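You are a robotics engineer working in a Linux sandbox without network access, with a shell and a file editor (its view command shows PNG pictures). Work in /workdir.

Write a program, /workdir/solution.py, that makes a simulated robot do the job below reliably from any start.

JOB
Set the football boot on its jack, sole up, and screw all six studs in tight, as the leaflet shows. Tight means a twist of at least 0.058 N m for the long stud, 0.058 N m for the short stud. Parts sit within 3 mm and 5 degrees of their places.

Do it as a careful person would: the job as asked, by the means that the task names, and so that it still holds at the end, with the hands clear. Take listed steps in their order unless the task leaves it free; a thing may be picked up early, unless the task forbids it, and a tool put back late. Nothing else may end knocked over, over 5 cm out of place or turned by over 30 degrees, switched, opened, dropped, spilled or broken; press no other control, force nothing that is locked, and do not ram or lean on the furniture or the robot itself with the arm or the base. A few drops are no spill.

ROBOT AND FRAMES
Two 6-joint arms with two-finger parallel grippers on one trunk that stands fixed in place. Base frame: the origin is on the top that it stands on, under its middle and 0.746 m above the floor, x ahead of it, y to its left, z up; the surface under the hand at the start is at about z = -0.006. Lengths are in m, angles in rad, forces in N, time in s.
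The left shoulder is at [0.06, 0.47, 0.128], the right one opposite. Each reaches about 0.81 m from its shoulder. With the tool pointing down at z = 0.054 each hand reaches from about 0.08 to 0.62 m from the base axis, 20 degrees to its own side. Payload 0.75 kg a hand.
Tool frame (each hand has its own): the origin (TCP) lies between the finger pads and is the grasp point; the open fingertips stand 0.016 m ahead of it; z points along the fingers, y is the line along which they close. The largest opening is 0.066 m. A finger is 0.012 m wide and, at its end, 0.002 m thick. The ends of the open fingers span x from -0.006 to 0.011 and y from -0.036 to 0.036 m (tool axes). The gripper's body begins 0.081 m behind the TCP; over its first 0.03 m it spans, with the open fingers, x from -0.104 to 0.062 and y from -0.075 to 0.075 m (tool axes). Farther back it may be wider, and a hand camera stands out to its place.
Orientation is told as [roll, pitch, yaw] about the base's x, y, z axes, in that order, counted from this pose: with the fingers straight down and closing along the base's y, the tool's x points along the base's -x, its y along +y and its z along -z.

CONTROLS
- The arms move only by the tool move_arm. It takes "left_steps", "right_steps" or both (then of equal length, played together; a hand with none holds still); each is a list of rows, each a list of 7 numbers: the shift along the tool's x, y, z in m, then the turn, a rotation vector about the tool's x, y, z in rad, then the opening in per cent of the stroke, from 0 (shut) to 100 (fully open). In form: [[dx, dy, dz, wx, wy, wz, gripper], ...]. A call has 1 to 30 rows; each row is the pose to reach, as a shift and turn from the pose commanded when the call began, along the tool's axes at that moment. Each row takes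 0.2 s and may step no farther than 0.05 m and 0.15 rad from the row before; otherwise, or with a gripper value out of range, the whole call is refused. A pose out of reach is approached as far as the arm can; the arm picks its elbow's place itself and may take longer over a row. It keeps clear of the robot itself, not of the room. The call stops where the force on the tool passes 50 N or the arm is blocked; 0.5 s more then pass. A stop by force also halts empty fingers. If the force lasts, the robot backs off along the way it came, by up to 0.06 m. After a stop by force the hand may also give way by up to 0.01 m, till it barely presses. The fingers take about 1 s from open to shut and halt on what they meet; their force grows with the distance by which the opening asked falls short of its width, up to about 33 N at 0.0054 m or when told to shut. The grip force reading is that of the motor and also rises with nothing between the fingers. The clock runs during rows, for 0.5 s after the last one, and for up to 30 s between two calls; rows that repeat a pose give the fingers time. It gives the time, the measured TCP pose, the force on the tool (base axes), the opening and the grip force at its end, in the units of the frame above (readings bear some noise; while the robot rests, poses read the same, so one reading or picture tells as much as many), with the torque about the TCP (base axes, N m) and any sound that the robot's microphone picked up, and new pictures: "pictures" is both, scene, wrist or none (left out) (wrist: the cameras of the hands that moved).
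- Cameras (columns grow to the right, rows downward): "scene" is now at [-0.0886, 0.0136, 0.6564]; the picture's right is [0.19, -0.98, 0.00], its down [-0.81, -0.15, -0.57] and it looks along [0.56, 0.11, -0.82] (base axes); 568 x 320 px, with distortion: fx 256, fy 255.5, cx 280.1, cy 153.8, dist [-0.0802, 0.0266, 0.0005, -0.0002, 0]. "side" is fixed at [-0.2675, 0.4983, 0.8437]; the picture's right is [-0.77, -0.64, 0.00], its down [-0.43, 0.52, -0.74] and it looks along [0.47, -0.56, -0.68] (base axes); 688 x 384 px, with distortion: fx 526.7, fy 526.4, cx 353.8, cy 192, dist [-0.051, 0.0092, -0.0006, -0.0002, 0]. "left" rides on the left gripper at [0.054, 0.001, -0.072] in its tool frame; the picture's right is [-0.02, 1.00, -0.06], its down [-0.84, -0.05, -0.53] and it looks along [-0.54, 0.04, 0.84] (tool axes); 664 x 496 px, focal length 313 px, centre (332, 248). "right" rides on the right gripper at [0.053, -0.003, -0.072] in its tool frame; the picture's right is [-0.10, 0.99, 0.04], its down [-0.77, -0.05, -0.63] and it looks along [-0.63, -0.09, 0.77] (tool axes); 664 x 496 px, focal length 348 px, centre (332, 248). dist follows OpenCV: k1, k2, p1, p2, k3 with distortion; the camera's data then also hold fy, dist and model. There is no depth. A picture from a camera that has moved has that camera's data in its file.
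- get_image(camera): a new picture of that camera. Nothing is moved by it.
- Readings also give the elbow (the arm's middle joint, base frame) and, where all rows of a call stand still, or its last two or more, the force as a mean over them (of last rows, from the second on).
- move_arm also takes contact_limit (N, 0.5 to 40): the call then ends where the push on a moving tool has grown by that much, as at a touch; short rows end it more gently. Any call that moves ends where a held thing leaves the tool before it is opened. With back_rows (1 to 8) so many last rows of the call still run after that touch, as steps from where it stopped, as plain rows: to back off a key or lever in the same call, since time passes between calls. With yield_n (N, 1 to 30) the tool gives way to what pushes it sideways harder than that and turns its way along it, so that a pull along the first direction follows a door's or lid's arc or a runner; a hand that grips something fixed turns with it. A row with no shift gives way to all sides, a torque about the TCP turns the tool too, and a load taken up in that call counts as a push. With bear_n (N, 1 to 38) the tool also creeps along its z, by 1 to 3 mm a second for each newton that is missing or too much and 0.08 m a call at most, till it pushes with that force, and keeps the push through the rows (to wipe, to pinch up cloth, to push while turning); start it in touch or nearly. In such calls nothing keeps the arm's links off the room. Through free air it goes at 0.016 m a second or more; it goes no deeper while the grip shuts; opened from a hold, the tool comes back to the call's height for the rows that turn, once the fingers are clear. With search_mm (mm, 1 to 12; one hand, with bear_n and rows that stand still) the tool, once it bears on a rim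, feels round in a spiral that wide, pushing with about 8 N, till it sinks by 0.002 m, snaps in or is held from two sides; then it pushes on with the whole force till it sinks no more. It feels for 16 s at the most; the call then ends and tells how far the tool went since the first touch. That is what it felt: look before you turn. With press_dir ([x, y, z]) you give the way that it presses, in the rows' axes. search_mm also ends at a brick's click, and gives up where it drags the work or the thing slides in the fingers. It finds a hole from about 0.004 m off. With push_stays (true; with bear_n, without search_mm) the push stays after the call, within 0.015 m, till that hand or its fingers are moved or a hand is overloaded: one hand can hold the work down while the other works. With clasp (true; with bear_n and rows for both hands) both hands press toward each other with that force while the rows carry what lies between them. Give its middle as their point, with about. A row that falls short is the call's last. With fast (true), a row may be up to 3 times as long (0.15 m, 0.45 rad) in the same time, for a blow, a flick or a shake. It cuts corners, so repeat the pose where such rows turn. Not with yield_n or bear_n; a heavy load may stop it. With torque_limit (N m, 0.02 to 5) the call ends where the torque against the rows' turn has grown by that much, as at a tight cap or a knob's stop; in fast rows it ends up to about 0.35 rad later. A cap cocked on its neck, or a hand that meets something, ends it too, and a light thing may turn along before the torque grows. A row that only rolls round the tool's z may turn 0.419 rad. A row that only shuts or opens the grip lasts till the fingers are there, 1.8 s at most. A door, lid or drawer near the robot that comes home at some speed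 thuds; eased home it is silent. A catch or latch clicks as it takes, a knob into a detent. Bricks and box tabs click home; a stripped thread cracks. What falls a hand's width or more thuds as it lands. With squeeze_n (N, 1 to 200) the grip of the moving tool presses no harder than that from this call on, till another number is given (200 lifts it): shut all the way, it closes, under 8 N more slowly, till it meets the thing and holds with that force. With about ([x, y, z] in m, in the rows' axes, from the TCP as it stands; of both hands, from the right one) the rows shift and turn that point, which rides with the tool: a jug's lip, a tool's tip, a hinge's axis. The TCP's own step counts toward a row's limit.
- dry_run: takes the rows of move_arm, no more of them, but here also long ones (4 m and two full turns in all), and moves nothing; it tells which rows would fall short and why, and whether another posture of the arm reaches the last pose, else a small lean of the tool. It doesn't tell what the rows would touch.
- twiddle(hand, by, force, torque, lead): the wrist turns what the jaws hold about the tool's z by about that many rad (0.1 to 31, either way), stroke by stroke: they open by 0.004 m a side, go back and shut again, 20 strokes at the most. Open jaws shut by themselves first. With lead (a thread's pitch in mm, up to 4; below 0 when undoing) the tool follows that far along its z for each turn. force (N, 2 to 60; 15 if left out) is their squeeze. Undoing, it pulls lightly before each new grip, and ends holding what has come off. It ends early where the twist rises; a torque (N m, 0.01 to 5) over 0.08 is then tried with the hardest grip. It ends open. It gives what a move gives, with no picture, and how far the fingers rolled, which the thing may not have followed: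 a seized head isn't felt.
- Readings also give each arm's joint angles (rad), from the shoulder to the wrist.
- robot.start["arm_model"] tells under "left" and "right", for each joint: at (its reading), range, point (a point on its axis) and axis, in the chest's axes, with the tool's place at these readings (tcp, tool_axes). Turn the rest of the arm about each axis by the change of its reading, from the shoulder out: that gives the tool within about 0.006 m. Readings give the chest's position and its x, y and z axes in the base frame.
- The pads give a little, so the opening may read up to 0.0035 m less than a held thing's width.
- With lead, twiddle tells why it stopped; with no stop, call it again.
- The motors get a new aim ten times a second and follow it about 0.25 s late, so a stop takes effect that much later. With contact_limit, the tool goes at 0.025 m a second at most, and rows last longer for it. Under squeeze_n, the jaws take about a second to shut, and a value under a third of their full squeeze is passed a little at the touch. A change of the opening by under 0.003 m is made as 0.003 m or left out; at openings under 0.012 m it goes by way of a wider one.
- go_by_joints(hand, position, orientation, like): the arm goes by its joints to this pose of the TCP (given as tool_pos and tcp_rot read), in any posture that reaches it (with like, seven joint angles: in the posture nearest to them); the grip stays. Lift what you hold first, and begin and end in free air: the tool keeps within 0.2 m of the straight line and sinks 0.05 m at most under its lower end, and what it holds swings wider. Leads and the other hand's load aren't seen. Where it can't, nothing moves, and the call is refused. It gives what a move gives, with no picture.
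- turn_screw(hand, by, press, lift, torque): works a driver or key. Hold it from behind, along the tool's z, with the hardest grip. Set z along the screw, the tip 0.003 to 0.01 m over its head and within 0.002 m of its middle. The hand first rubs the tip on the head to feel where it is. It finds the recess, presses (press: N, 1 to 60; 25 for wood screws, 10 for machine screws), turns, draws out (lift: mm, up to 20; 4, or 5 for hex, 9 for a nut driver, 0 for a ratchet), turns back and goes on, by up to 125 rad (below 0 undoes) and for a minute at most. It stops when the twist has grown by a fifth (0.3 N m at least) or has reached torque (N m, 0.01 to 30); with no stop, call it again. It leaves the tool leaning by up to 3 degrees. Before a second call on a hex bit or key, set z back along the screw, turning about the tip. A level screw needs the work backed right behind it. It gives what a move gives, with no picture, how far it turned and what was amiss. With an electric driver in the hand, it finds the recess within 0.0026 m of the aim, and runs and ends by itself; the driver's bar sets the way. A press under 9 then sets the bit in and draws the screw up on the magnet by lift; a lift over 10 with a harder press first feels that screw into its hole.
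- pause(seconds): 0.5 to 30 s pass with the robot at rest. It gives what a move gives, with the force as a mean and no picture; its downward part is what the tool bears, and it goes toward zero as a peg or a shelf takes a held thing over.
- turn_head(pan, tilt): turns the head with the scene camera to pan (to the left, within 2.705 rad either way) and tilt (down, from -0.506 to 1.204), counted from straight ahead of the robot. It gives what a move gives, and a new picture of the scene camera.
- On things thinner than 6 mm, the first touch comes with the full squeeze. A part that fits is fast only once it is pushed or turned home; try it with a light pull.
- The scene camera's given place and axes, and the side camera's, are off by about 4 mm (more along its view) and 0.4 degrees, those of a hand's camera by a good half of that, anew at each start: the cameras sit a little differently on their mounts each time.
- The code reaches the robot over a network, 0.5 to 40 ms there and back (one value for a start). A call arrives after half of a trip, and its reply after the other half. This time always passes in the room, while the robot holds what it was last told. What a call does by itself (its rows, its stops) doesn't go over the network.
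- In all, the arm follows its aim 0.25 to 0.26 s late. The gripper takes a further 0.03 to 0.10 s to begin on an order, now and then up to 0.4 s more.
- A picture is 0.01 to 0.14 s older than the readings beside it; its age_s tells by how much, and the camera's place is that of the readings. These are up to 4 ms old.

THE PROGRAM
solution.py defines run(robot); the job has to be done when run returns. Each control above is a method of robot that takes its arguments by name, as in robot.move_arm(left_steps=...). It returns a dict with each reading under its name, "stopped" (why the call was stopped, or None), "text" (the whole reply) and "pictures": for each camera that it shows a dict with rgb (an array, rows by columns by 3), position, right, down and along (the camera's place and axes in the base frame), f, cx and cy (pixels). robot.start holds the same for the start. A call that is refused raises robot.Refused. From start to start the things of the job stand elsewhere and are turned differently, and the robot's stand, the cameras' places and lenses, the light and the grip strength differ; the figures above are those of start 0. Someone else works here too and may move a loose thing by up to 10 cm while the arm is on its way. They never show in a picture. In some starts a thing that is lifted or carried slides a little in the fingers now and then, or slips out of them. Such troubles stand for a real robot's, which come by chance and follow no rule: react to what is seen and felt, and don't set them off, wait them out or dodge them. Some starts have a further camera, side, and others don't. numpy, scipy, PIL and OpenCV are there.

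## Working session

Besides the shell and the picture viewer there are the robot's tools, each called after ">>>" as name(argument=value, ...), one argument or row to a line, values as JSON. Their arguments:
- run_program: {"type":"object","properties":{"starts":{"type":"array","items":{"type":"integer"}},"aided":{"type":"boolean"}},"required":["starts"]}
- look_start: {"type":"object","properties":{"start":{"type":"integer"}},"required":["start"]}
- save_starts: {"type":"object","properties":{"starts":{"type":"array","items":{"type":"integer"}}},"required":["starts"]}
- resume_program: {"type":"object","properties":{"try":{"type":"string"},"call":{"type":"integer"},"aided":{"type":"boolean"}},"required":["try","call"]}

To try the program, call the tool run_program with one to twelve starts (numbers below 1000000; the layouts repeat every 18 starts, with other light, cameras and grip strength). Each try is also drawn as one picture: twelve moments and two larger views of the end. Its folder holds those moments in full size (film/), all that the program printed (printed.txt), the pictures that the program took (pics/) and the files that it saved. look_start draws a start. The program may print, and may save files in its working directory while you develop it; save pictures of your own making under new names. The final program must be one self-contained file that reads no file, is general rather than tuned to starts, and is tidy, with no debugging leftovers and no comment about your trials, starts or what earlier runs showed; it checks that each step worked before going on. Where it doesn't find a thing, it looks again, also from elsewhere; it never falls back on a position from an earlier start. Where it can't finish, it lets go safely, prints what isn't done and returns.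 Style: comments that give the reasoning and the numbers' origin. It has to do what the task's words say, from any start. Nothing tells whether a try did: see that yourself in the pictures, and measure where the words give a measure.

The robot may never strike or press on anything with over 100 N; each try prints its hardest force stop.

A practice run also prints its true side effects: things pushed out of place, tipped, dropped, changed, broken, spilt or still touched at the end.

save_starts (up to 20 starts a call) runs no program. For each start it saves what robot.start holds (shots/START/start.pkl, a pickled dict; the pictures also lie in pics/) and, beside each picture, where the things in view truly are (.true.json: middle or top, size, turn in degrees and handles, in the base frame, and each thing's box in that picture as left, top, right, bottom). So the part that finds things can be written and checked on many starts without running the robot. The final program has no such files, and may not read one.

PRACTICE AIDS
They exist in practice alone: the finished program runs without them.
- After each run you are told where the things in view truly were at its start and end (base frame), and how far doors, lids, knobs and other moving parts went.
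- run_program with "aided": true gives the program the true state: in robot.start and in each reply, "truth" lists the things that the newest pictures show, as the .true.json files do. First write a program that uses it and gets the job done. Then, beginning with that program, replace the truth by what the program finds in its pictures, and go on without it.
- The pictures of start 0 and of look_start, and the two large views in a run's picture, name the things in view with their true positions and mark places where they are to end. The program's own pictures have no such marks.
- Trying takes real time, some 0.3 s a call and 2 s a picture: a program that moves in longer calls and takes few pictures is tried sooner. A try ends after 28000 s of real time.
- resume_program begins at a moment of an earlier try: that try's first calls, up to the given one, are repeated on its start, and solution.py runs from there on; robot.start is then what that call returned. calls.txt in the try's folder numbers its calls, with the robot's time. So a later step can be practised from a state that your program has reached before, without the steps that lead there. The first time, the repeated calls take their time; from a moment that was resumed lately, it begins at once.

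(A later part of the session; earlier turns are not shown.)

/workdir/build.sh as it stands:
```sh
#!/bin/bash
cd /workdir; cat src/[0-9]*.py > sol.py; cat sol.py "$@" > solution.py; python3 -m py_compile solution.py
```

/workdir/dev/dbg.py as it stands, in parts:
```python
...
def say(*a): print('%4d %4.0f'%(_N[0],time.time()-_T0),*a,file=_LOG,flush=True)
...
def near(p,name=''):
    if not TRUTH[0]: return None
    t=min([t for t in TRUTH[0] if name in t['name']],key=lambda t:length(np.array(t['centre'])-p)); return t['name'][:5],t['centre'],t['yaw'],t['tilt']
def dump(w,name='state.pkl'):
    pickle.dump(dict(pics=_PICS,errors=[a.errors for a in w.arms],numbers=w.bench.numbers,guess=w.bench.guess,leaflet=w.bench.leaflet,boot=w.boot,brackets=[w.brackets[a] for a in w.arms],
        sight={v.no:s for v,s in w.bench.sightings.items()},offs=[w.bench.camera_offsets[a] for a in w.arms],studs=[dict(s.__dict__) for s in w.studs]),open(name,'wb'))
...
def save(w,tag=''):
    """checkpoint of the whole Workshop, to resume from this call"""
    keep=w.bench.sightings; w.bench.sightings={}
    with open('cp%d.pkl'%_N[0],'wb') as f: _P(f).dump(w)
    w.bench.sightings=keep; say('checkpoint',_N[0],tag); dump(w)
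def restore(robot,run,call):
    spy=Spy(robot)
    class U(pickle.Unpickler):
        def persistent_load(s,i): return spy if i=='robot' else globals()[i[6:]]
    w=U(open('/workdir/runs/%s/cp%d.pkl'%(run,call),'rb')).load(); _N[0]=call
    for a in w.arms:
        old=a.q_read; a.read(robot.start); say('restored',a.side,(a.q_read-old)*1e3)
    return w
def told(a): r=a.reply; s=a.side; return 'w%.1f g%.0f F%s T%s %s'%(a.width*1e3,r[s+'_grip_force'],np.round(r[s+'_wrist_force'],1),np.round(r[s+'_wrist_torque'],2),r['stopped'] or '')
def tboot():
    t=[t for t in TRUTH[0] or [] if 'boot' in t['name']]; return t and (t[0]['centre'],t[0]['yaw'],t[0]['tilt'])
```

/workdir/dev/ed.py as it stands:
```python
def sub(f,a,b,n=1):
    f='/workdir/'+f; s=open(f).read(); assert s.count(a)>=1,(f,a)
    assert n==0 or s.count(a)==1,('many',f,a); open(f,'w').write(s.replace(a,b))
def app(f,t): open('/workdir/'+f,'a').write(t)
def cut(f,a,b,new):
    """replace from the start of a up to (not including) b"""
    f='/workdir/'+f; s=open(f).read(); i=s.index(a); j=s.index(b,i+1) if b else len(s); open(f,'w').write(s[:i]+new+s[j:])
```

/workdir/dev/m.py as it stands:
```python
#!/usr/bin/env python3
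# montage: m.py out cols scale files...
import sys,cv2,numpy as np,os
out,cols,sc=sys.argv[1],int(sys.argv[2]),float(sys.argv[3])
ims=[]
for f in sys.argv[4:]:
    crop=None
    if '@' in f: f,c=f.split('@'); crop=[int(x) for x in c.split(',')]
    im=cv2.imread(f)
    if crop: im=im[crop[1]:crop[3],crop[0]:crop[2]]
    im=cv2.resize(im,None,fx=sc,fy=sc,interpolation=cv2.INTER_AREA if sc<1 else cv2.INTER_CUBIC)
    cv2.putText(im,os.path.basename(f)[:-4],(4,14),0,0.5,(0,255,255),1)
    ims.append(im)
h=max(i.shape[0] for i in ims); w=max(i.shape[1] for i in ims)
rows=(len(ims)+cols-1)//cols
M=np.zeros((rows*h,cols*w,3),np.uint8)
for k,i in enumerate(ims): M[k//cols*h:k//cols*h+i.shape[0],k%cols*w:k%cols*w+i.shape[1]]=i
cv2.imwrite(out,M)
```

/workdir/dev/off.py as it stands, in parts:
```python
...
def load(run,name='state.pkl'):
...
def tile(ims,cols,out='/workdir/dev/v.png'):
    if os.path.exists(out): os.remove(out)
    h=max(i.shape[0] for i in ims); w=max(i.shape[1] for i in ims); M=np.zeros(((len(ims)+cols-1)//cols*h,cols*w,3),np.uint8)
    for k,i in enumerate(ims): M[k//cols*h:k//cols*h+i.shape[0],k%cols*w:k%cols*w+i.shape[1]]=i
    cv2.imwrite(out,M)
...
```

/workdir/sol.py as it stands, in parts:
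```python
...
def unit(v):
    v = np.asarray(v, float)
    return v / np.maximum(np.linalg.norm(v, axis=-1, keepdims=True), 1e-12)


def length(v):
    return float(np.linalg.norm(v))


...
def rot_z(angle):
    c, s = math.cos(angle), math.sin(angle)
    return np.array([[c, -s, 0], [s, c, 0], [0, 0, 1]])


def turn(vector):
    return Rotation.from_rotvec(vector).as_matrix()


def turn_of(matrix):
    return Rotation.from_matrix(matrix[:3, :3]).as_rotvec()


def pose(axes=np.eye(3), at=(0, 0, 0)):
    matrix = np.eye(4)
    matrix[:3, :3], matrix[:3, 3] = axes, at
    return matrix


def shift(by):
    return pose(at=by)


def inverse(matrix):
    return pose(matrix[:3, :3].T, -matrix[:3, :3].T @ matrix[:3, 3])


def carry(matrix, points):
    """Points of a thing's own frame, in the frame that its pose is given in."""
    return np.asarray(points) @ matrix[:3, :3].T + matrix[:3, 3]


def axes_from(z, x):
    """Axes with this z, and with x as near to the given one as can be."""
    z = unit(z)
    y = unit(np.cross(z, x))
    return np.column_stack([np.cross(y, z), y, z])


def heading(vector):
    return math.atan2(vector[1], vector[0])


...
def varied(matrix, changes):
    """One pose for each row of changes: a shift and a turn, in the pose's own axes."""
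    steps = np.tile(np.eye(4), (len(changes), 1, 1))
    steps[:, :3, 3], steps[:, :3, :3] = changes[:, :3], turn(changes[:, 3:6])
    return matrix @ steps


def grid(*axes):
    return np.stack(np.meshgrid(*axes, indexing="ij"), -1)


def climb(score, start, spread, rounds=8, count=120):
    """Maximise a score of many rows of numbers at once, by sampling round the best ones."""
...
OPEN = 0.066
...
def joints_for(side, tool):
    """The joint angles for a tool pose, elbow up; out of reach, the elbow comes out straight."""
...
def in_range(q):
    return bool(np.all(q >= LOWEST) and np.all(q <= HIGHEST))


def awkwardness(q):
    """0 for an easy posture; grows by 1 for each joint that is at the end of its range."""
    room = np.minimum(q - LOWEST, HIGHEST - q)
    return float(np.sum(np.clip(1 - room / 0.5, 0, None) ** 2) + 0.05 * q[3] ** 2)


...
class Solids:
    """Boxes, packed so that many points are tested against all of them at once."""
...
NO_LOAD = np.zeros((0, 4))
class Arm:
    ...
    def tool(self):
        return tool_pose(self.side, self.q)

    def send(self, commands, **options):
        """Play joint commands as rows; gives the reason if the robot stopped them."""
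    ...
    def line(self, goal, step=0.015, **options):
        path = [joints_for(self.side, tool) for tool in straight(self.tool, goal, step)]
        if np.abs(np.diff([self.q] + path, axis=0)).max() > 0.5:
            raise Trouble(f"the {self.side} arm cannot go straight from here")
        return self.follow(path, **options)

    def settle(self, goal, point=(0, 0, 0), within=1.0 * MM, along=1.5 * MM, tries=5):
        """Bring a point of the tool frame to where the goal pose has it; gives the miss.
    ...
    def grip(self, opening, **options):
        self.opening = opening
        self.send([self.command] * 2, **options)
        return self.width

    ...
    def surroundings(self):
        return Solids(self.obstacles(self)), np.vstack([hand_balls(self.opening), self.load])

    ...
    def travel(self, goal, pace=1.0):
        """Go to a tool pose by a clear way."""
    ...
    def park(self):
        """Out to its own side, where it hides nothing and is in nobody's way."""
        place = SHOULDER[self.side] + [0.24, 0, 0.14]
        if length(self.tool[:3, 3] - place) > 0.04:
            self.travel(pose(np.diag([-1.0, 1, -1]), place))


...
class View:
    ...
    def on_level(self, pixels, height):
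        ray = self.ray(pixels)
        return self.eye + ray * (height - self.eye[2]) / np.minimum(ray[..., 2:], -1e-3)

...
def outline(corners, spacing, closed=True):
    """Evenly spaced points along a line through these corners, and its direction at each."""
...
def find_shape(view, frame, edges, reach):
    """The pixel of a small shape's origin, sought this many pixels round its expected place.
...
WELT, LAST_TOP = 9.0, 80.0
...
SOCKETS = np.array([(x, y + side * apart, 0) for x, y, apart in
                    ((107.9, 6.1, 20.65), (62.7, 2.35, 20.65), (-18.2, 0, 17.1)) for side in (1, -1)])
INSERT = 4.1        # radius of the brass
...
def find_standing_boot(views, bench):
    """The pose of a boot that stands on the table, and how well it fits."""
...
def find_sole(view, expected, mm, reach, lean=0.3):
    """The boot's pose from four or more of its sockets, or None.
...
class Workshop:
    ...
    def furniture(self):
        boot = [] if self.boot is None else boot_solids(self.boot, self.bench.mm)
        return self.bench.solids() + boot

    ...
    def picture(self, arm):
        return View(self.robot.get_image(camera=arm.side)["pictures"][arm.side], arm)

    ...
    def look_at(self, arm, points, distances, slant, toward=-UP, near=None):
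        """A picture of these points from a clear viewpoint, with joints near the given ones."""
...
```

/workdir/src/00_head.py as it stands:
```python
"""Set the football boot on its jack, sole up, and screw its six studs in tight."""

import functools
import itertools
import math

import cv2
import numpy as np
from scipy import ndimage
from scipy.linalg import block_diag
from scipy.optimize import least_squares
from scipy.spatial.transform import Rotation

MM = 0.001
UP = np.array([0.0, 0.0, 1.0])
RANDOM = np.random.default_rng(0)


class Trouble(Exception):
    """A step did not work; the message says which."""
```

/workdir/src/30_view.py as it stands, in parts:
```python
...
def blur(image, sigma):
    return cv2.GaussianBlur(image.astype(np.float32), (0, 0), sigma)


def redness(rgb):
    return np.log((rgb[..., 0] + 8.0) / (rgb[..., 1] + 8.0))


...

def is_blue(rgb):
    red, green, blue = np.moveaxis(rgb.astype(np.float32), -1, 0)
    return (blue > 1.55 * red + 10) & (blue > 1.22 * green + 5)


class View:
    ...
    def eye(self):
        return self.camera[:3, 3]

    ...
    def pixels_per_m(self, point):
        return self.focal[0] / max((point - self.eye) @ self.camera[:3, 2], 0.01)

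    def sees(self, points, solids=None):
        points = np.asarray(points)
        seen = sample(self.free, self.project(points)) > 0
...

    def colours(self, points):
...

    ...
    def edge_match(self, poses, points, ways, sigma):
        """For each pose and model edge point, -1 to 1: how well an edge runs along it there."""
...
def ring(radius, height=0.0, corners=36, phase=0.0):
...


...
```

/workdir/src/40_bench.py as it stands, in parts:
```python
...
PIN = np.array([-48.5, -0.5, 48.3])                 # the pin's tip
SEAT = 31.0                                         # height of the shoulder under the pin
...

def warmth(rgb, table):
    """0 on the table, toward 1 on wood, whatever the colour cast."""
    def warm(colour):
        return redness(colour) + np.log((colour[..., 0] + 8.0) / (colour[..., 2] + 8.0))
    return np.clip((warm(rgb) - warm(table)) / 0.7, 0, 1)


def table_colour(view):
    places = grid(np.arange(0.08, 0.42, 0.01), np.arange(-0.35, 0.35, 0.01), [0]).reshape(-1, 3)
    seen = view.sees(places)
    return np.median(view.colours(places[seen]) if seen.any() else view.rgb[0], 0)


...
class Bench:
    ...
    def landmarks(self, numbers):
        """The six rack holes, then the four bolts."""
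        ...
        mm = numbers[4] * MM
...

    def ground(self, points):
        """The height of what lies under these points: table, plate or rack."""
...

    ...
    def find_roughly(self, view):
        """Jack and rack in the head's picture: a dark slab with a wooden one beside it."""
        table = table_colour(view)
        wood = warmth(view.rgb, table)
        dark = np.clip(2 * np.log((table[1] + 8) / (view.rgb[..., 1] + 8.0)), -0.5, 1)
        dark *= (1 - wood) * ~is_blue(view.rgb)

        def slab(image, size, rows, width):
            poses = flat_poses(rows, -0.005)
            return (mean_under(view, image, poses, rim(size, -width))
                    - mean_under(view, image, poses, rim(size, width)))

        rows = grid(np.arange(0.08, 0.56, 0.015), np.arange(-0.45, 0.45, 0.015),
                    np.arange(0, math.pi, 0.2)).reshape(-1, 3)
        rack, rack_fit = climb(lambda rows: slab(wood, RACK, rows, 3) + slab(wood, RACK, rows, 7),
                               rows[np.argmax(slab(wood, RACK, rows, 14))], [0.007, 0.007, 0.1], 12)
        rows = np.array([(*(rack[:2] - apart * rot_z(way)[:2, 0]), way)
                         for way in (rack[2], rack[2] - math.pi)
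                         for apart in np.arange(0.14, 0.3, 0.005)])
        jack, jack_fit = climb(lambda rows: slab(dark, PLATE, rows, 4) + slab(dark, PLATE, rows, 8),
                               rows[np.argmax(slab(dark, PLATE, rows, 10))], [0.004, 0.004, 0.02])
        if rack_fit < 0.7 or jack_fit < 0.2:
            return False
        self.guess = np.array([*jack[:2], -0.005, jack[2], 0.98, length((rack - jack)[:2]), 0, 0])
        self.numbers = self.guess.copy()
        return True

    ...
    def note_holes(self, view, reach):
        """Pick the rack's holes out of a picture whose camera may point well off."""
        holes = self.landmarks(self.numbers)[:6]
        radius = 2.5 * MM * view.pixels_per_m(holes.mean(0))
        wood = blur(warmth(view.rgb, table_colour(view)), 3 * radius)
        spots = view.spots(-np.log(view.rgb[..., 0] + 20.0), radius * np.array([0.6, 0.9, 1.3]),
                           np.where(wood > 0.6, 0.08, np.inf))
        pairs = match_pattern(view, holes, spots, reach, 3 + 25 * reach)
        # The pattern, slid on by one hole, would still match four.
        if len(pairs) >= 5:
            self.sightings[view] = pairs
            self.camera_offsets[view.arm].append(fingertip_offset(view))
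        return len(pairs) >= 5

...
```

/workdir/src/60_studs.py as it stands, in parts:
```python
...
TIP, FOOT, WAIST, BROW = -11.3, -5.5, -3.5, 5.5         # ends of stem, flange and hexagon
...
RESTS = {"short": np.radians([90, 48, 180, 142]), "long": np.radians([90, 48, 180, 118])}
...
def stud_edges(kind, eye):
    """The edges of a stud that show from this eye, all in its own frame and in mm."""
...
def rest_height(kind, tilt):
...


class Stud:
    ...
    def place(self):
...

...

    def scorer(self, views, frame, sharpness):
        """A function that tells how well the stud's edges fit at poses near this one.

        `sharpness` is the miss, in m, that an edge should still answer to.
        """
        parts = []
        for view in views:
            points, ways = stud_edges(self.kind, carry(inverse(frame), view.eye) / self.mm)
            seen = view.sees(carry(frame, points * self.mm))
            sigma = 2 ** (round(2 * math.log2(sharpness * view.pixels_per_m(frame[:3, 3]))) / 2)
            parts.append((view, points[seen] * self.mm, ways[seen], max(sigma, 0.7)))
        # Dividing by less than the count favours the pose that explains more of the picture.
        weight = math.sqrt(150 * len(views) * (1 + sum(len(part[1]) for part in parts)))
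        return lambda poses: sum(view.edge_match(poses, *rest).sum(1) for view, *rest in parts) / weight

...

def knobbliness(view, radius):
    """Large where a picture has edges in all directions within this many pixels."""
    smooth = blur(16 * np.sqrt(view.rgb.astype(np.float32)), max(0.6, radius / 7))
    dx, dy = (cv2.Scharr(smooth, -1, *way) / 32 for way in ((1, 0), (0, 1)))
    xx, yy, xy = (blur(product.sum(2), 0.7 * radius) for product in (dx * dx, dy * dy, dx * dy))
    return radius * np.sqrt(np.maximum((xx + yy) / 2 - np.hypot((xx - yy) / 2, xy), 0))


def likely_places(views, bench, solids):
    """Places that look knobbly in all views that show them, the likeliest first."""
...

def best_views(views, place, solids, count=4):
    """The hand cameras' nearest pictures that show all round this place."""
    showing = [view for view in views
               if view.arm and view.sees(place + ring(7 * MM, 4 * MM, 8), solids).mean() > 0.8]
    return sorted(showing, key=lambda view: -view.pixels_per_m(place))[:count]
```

```bash
cd /workdir/dev && python3 - <<'EOF'
from ed import *
cut('src/60_studs.py','    def scorer(','def knobbliness','''    def scorer(self, view, frame, sharpness):
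        """A function that tells how well the stud's edges fit at poses near this one.

        `sharpness` is the miss, in m, that an edge should still answer to.
        """
        points, ways = stud_edges(self.kind, carry(inverse(frame), view.eye) / self.mm)
        seen = view.sees(carry(frame, points * self.mm))
        points, ways = points[seen] * self.mm, ways[seen]
        sigma = 2 ** (round(2 * math.log2(sharpness * view.pixels_per_m(frame[:3, 3]))) / 2)
        # Dividing by less than the count favours the pose that explains more of the picture.
        weight = math.sqrt(150 * (1 + len(points)))
        return lambda poses: view.edge_match(poses, points, ways, max(sigma, 0.7)).sum(1) / weight

    def refine(self, view, frame, shifts, turns):
        """The best pose near this one and its fit, sought along these shifts and turns."""
        ways = block_diag(shifts @ frame[:3, :3], turns @ frame[:3, :3])
        for spread, sharpness in ((1, 0.7 * MM), (0.35, 0.3 * MM)):
            score = self.scorer(view, frame, sharpness)
            best, fit = climb(lambda rows: score(varied(frame, rows @ ways)), np.zeros(len(ways)),
                              np.full(len(ways), spread), 6, 20 * len(ways))
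            frame = varied(frame, best[None] @ ways)[0]
        return frame, fit

    def slide(self, view, frame, reach):
        """The best pose among level shifts of this one, roughly, and its fit."""
        steps = np.arange(-reach, 1.01 * reach, 2 * MM)
        poses = np.tile(frame, (len(steps) ** 2, 1, 1))
        poses[:, :2, 3] += grid(steps, steps).reshape(-1, 2)
        fits = self.scorer(view, frame, MM)(poses)
        return poses[fits.argmax()], fits.max()

    def fit_resting(self, views, ground, reach):
        """Try every way of resting near its place, keep the best and give its fit.

        Views from very different postures disagree by a millimetre or two, so they share
        only the way of resting; the place is that of the first.
        """
        trials = []
        for tilt in RESTS[self.kind]:
            at = [*self.place[:2], ground + rest_height(self.kind, tilt) * self.mm]
            for way in np.radians(np.arange(0, 60 if tilt > 3 else 360, 20)):
                frame = pose(rot_z(way) @ turn([tilt, 0, 0]), at)
                trials.append([self.slide(view, frame, reach) for view in views])

        def fit(trial):
            # Most studs come to rest on a flat, so that wins a near tie.
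            return np.mean([value + 0.02 * (abs(frame[2, 2]) < 0.1) for frame, value in trial])

        best = max(([self.refine(view, frame, 1.2 * MM * LEVEL, 0.1 * UP[None])
                     for view, (frame, _) in zip(views, trial)]
                    for trial in sorted(trials, key=fit)[-6:]), key=fit)
        self.frame = best[0][0]
        return fit(best)


def colour_kind(views, place):
    """Short studs are orange, which is warmer even than the wood that a long one may mirror."""
    warm = [warmth(view.colours(place + ring(3.5 * MM, 0, 12) @ view.camera[:3, :3].T),
                   table_colour(view)) for view in views]
    return "short" if np.median(warm) > 1.1 else "long"


''')
sub('src/60_studs.py','solids, count=4','solids, count=3')
sub('src/00_head.py','RANDOM =','LEVEL = np.eye(3)[:2]\nRANDOM =')
cut('src/30_view.py','def redness','def is_blue','')
cut('src/40_bench.py','def warmth','def table_colour','''def warmth(rgb, table):
    """0 on the table, about 1 on wood and 2 on orange, whatever the colour cast."""
    return np.log((rgb + 8.0) / (table + 8.0)) @ [2, -1, -1]


def woodiness(view):
    return np.clip(warmth(view.rgb, table_colour(view)) / 0.7, 0, 1)


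''')
sub('src/40_bench.py','wood = warmth(view.rgb, table)','wood = woodiness(view)')
sub('src/40_bench.py','blur(warmth(view.rgb, table_colour(view)), 3 * radius)','blur(woodiness(view), 3 * radius)')
EOF
cd ..; ./build.sh
cat > /tmp/a.py <<'EOF'
import sys,json,time; sys.path.insert(0,'/workdir/dev')
from off import *
ims=[]
for r in ('007_start0','007_start3','007_start5'):
    w,V,S=load(r); b=w.bench; w.boot=find_standing_boot(V[2:3],b)[0]; so=Solids(w.furniture())
    T=list({tuple(t['centre']):t for v in V for t in v.truth if 'stud' in t['name']}.values())
    t0=time.time(); C=likely_places(V[2:15],b,so); print(r,len(C),time.time()-t0)
    for p in C+list(b.landmarks(b.numbers)[4:]+[0,0,.005]):
        vs=best_views(V[3:15],p,so)
        if not vs: continue
        t0=time.time(); s=Stud(colour_kind(vs,p),shift(p),b.mm); f=s.fit_resting(vs,float(b.ground(p)),.004); t=min(T,key=lambda t:length(t['centre']-p)); z=s.frame[:3,2]
        ok=length(t['centre']-p)<.015
        print(' ',s.kind,len(vs),'%.2f %.1fs'%(f,time.time()-t0),round(np.degrees(math.acos(z[2]))),*((t['name'],(s.place-t['centre'])*1e3,round((np.degrees(heading(z))-t['yaw']+180)%360-180),t['tilt']) if ok else [p]))
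EOF
python3 /tmp/a.py
cat > dev/e10.py <<'EOF'
PINCH=np.array([2.5,0,13.5])*MM
def stud_grip(slant,about=0):
    z=rot_z(about)@[0,-math.sin(slant),-math.cos(slant)]; x=rot_z(about)@[0,-math.cos(slant),math.sin(slant)]
    return pose(axes_from(z,x))@shift(-PINCH)
def run(robot):
    w=restore(robot,'011_start0',134); L,R=w.arms; b=w.bench; mm=b.mm
    try:
        R.grip(OPEN); R.load=NO_LOAD; R.line(R.tool@shift([0,0,-.06]))
        seat=w.boot=b.jack@pose(np.diag([1.,-1,-1]),np.r_[PIN[:2],SEAT+LAST_TOP]*mm); L.park()
        for t in ([0,0,-1],[.5,0,-1]):
            v=w.look_at(R,carry(w.boot,SOCKETS*mm),(.16,.2),.2,t); w.boot=find_sole(v,seat,mm,.02); say('boot',(inverse(seat)@w.boot)[:3,3]*1e3,turn_of(inverse(seat)@w.boot)*1e3,tboot())
        p=np.array([.258,-.304,.002]); v=w.look_at(R,p+ring(.01),(.14,.16),.2); s=Stud('short',shift(p),mm); say(s.fit_resting([v],b.table,.008),s.place*1e3,near(p))
        g=stud_grip(math.radians(45)); R.opening=.034
        R.travel(shift([0,0,.025])@s.frame@g); v=w.picture(R)
        F,f=s.refine(v,s.slide(v,s.frame,.004)[0],MM*np.eye(3),.05*UP[None]); say(f,(F-s.frame)[:3,3]*1e3)
        R.line(shift([0,0,.008])@s.frame@g); v=w.picture(R)
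        F,f=s.refine(v,s.slide(v,s.frame,.004)[0],MM*np.eye(3),.05*UP[None]); say(f,(F-s.frame)[:3,3]*1e3)
        ray=unit(s.place-v.eye); d=F[:3,3]-s.place; s.frame=shift(d-ray*(d@ray))@s.frame
        R.line(s.frame@g,.004); say(R.settle(s.frame@g,PINCH,.8*MM,MM)*1e3); w.picture(R)
        R.grip(0); say(told(R)); w.held=inverse(R.tool)@s.frame; w.picture(R)
        R.line(shift([0,0,.04])@R.tool); v=w.picture(R); w.stud=s
        so,ba=R.surroundings(); C=[]
        for a in np.radians(np.arange(0,360,10)):
            T=pose(axes_from(-w.boot[:3,2],rot_z(a)[:,0]),carry(w.boot,SOCKETS[0]*mm))@shift([0,0,-TIP*mm]); q=joints_for('right',T@g)
            if in_range(q): C.append((awkwardness(q),a,T,q))
        c,a,w.T,q=min(C,key=lambda c:c[0]); say(a,q)
        R.travel(shift([0,0,.03])@w.T@inverse(w.held)); w.picture(R)
        R.line(shift([0,0,.006])@w.T@inverse(w.held)); w.picture(R); say(near(w.T[:3,3],'stud'),(R.tool@w.held)[:3,3]*1e3)
        save(w,'stud over socket')
        w.look_at(L,w.T[:3,3]+ring(.01),(.16,.22),.25,w.T[:3,0]*np.sign(-w.T[1,0])-.2*UP)
        save(w,'watching')
    except Exception: say(traceback.format_exc())
    dump(w)
EOF
./build.sh dev/dbg.py dev/e10.py
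```

```text
007_start0 24 1.487938404083252
  short 3 0.48 0.5s 90 short stud [-2.51 -1.25 -0.17] 0 90
  long 3 0.36 0.5s 90 long stud [-1.67 -0.22 -0.17] 2 90
  long 3 0.25 0.3s 118 long stud [-5.73  8.09  1.6 ] -156 90
  short 3 0.52 0.4s 90 short stud [-7.4   1.54  0.6 ] 1 90
  short 3 0.33 0.3s 48 short stud [-1.2  -0.88  1.62] -180 90
  short 3 0.42 0.4s 90 short stud [-3.15  0.23 -0.17] -2 90
  long 3 0.15 0.3s 48 [ 0.34 -0.23  0.02]
  long 3 0.20 0.3s 90 [0.19 0.14 0.  ]
  short 3 0.13 0.3s 142 [ 0.32 -0.22  0.02]
  long 3 0.15 0.4s 118 [ 0.36 -0.21  0.02]
  long 3 0.15 0.4s 48 [0.21 0.05 0.01]
  long 3 0.20 0.4s 48 [0.28 0.07 0.01]
  long 3 0.17 0.3s 48 [ 0.24 -0.1   0.01]
  long 3 0.19 0.3s 90 [ 0.32 -0.08  0.01]
007_start3 25 1.4951062202453613
  long 3 0.27 0.5s 90 long stud [ 1.09 -1.93 -0.64] -2 90
  short 3 0.50 0.4s 90 short stud [ 0.74  0.45 -0.64] 1 90
  long 3 0.39 0.5s 90 long stud [-0.26 -0.93 -0.64] 0 90
  short 3 0.50 0.4s 90 short stud [ 0.82 -2.02 -0.64] -2 90
  short 3 0.47 0.4s 90 short stud [ 0.29 -2.2  -0.64] -1 90
  long 3 0.24 0.4s 90 [ 0.43 -0.36  0.  ]
  short 3 0.41 0.3s 90 short stud [-0.83 -1.94 -0.64] -1 90
  long 3 0.17 0.4s 90 [ 0.3  -0.19  0.  ]
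  long 3 0.27 0.4s 90 [0.49 0.04 0.  ]
  long 2 0.17 0.2s 90 [ 0.26 -0.15  0.01]
  long 3 0.17 0.4s 90 [0.31 0.06 0.  ]
  long 3 0.13 0.4s 180 [ 0.22 -0.3   0.02]
  long 3 0.16 0.3s 118 [ 0.26 -0.31  0.02]
  long 3 0.15 0.4s 48 [ 0.25 -0.01  0.01]
  long 3 0.17 0.3s 48 [ 0.32 -0.03  0.01]
  long 3 0.15 0.3s 90 [ 0.21 -0.16  0.01]
  long 3 0.18 0.3s 90 [ 0.29 -0.18  0.01]
007_start5 22 1.4239833354949951
  short 3 0.45 0.5s 90 short stud [ 5.6  -0.42 -0.27] 1 90
  short 3 0.44 0.5s 90 short stud [ 4.6  -1.51 -0.21] 2 90
  short 3 0.45 0.4s 90 short stud [ 8.33 -1.89 -0.21] 0 90
  long 3 0.25 0.4s 48 long stud [3.76 5.93 1.61] 70 90
  short 3 0.43 0.4s 90 short stud [ 2.75  1.55 -0.27] -2 90
  long 3 0.33 0.4s 90 long stud [ 3.61 -0.91 -0.27] -4 90
  short 3 0.13 0.4s 90 [ 0.27 -0.14  0.02]
  long 3 0.16 0.3s 118 [ 0.32 -0.13  0.02]
  long 3 0.18 0.4s 48 [0.18 0.15 0.02]
  long 3 0.18 0.3s 48 [0.26 0.16 0.02]
  long 3 0.16 0.4s 48 [ 0.21 -0.01  0.02]
  long 3 0.20 0.3s 90 [0.28 0.   0.02]
```

>>> resume_program(
  try="011_start0",
  call=134,
  aided=true,
)

```text
start 0: the program ran to its end; ended at 308 s after 28 calls; force stops 0; side effects: stud is still touched; picture: runs/012_start0/film.png
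truly, at the start (base frame, m): football boot middle [0.278, 0.18, 0.034], turned -162.0 degrees; long stud middle [0.246, -0.271, 0.002], turned -180.0 degrees; long stud middle [0.353, -0.266, 0.002], turned 103.0 degrees; short stud middle [0.303, 0.022, 0.011], turned 146.0 degrees; short stud middle [0.208, -0.091, 0.002], turned 4.0 degrees; short stud middle [0.258, -0.304, 0.002], turned -148.0 degrees; short stud middle [0.328, -0.309, 0.002], turned -128.0 degrees; leaflet middle [0.494, -0.037, 0.127], turned -77.0 degrees
truly, at the end (base frame, m): football boot middle [0.264, -0.015, 0.065], turned -77.0 degrees; long stud middle [0.246, -0.271, 0.002], turned -180.0 degrees; long stud middle [0.353, -0.266, 0.002], turned 103.0 degrees; short stud middle [0.208, -0.091, 0.002], turned 4.0 degrees; short stud middle [0.251, -0.082, 0.118], turned 151.0 degrees; short stud middle [0.328, -0.309, 0.002], turned -128.0 degrees; leaflet middle [0.494, -0.037, 0.127], turned -77.0 degrees
```

```bash
cd /workdir && cat runs/012_start0/log.txt; rm -f dev/v.png; dev/m.py dev/v.png 4 0.6 runs/012_start0/v0*.png
```

```text
 134   53 restored left [-0.43  0.98 -1.82  0.29  0.08  0.11]
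 134   53 restored right [-0.18  0.16 -0.29 -0.    0.14 -0.17]
 140   62 boot [ 4.   -1.48 -0.75] [-2.12 -4.97  9.89] ([0.264, -0.015, 0.065], -77.0, 0)
 142   63 boot [ 3.65 -1.73 -0.9 ] [ 4.57 -4.56 11.19] ([0.264, -0.015, 0.065], -77.0, 0)
 144   66 0.49330111808511634 [ 257.01 -304.79   -0.33] ('short', [0.258, -0.304, 0.002], -148.0, 90)
 146   69 0.5511915057668062 [1.33 0.85 0.7 ]
 148   71 0.5253413629247099 [1.66 1.15 0.63]
 151   73 [0.11 0.13 0.32]
 153   74 w15.4 g33 F[-2.3  0.9  0.2] T[0.09 0.09 0.02] 
 156   76 1.0471975511965976 [ 1.44  0.47  1.46 -0.71  1.57 -1.04]
 160   83 ('short', [0.251, -0.082, 0.118], 151.0, 2) [250.35 -79.5  118.75]
 160   83 checkpoint 160 stud over socket
 162   88 checkpoint 162 watching
```

View /workdir/dev/v.png

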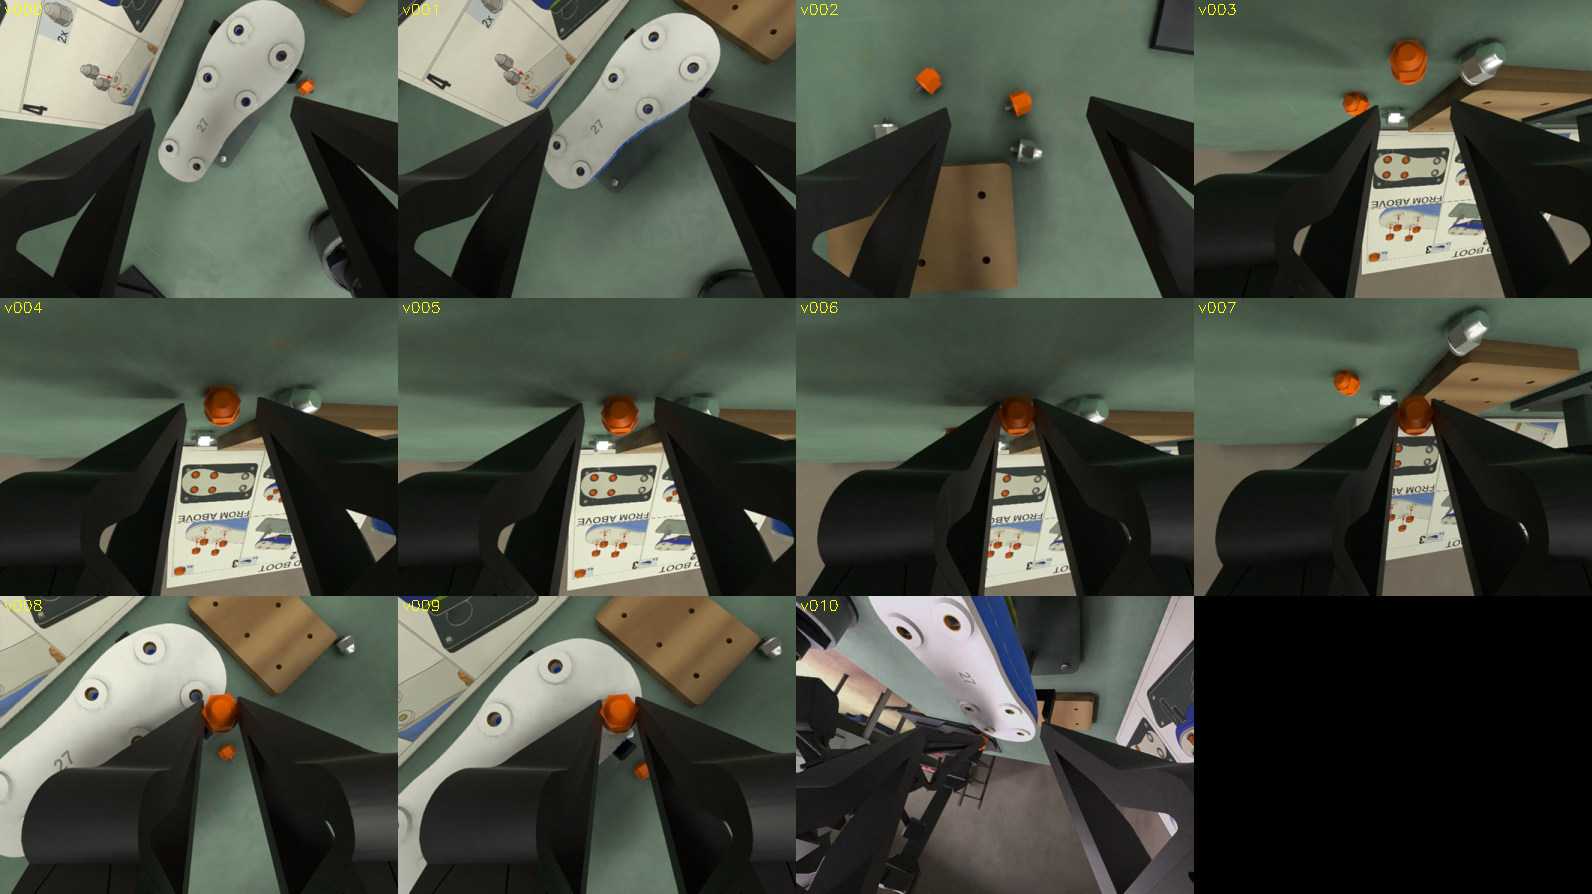

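```bash
cd /workdir && cat > dev/e11.py <<'EOF'
def run(robot):
    w=restore(robot,'012_start0',162); L,R=w.arms; b=w.bench; mm=b.mm; s=w.stud
    def sock(v):
        E=outline(ring(INSERT*mm),.6*MM); D=[]
        for k in SOCKETS*mm:
            F=w.boot@shift(k)
            if v.sees(carry(F,E[0])).all():
                px,f=find_shape(v,F,E,.004*v.pixels_per_m(F[:3,3]))
                if f>.5: D.append(v.on_level(px,F[2,3])-F[:3,3])
        say('sock',np.array(D).round(5).tolist())
        if D: w.boot=shift(np.mean(D,0))@w.boot
    def inhand(v):
        F,f=s.refine(v,v.tool@w.held,np.diag([1,1,.3])*MM,.04*np.eye(3)); d=inverse(v.tool@w.held)@F; say('inhand',f,d[:3,3]*1e3,turn_of(d)*1e3); return inverse(v.tool)@F
    try:
        v=w.picture(R); sock(v); w.held=inhand(v); tip=carry(w.held,TIP*mm*UP); H=carry(w.boot,SOCKETS[0]*mm)
        def st(t): say(t,(carry(R.tool,tip)-H)*1e3,(R.tool@w.held)[:2,2]*1e3,told(R))
        T=pose(axes_from(-w.boot[:3,2],w.T[:3,0]),H)@shift([0,0,-TIP*mm])@inverse(w.held)
        def at(x,y,z): return shift(np.array([x,y,z])*MM)@T
        R.settle(at(0,0,3),tip,.5*MM,MM); st('above')
        for z in (0,-2,-4,-6,-8,-11): R.line(at(0,0,z),.002,free=False); st(z)
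        v=w.picture(R); inhand(v); w.picture(L); say(near(H,'stud'))
        if (carry(R.tool,tip)-H)[2]>-.002:
            R.send([R.command]*5,bear_n=4,search_mm=3,press_dir=list(map(float,-R.tool[2,:3]))); st('search')
            v=w.picture(R); inhand(v); w.picture(L); say(near(H,'stud'))
        else: R.line(R.tool,free=False); st('relax')
        R.grip(.03); st('open'); w.picture(R); w.picture(L); say(near(H,'stud'))
        R.line(shift([0,0,.03])@R.tool); w.picture(R); say(near(H,'stud'))
        x=w.T[:3,0]; C=[pose(axes_from(w.boot[:3,2],rot_z(a)@x),H+[0,0,.021]) for a in np.arange(6)*math.pi/3]
        G=min(C,key=lambda G:abs(joints_for('right',G)[5])); R.travel(shift([0,0,.02])@G); v=w.picture(R); sock(v); w.picture(L)
        w.G=G; save(w,'over standing stud')
    except Exception: say(traceback.format_exc())
    dump(w)
EOF
./build.sh dev/dbg.py dev/e11.py
```

```text
(no output)
```

>>> resume_program(
  try="012_start0",
  call=162,
  aided=true,
)

```text
start 0: the program ran to its end; ended at 345 s after 25 calls; force stops 0; side effects: the hand isn't clear of stud; picture: runs/013_start0/film.png
truly, at the start (base frame, m): football boot middle [0.278, 0.18, 0.034], turned -162.0 degrees; long stud middle [0.246, -0.271, 0.002], turned -180.0 degrees; long stud middle [0.353, -0.266, 0.002], turned 103.0 degrees; short stud middle [0.303, 0.022, 0.011], turned 146.0 degrees; short stud middle [0.208, -0.091, 0.002], turned 4.0 degrees; short stud middle [0.258, -0.304, 0.002], turned -148.0 degrees; short stud middle [0.328, -0.309, 0.002], turned -128.0 degrees; leaflet middle [0.494, -0.037, 0.127], turned -77.0 degrees
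truly, at the end (base frame, m): football boot middle [0.266, -0.015, 0.065], turned -76.0 degrees; long stud middle [0.246, -0.271, 0.002], turned -180.0 degrees; long stud middle [0.353, -0.266, 0.002], turned 103.0 degrees; short stud middle [0.208, -0.091, 0.002], turned 4.0 degrees; short stud middle [0.26, -0.079, 0.116], turned 143.0 degrees; short stud middle [0.328, -0.309, 0.002], turned -128.0 degrees; leaflet middle [0.494, -0.037, 0.127], turned -77.0 degrees
```

```bash
cd /workdir && cat runs/013_start0/log.txt; rm -f dev/v.png; dev/m.py dev/v.png 4 2 $(for f in runs/013_start0/v0*.png; do echo $f@250,90,450,290; done)
```

```text
 162   28 restored left [ 0.51 -0.03  1.16 -1.28 -0.72  2.07]
 162   28 restored right [-0.67 -0.06 -0.71  0.57 -0.29 -0.92]
 163   28 sock [[-0.00014, 0.00049, 0.0], [-0.00022, 0.00054, 0.0]]
 163   28 inhand 0.3464492084097853 [-3.04  0.48  0.49] [-57.25  13.54  12.17]
 168   33 above [-0.34  0.05  2.35] [  0.29 -10.2 ] w15.4 g32 F[ 0.4  1.3 -2.8] T[-0.1  -0.03 -0.03] 
 169   34 0 [ 0.95 -0.53  0.77] [-4.83 -3.82] w15.4 g33 F[-0.9  0.3  4.4] T[0.   0.12 0.13] 
 170   35 -2 [ 0.98 -0.41  0.8 ] [-8.28 -5.29] w15.4 g32 F[-0.2 -1.4  7.1] T[-0.03  0.09  0.07] 
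 171   36 -4 [ 0.99 -0.3   0.7 ] [-8.73 -5.93] w15.4 g33 F[ 0.4 -1.   7.1] T[-0.12  0.1   0.  ] 
 172   38 -6 [ 1.03 -0.01  0.66] [-13.05  -8.47] w15.4 g33 F[ 0.8 -0.5  9.3] T[-0.17  0.08 -0.04] 
 173   40 -8 [1.09 0.06 0.62] [-17.68  -9.79] w15.4 g34 F[-0.8  1.5 12.2] T[-0.24 -0.03 -0.03] 
 174   41 -11 [1.17 0.12 0.51] [-23.85  -9.84] w15.4 g33 F[-2.5  2.1 16.8] T[-0.29  0.06 -0.07] 
 175   42 inhand 0.3618719679431531 [0.12 1.4  1.16] [-82.16  14.78  12.63]
 176   42 ('short', [0.257, -0.079, 0.115], 145.0, 1)
 177   61    ! move_arm ['the right tool went since the first touch: [0.0022, -0.0011, 0.0002]']
 177   61 search [ 2.98 -0.64  0.76] [-13.76  -3.88] w15.4 g33 F[-3.  -5.8  5.7] T[ 0.05 -0.16  0.19] 
 178   62 inhand 0.3635831629728054 [-0.19  0.76  0.6 ] [-75.11  24.45  21.76]
 179   62 ('short', [0.259, -0.08, 0.116], 146.0, 1)
 180   63 open [ 5.22 -2.74 -4.9 ] [0.21 1.16] w30.4 g0 F[-1.6 -4.6  2.2] T[ 0.05 -0.08  0.05] 
 182   65 ('short', [0.26, -0.079, 0.116], 143.0, 0)
 184   66 ('short', [0.26, -0.079, 0.116], 143.0, 0)
 186   68 sock [[0.00283, 0.00067, 0.0]]
 187   69 checkpoint 187 over standing stud
```

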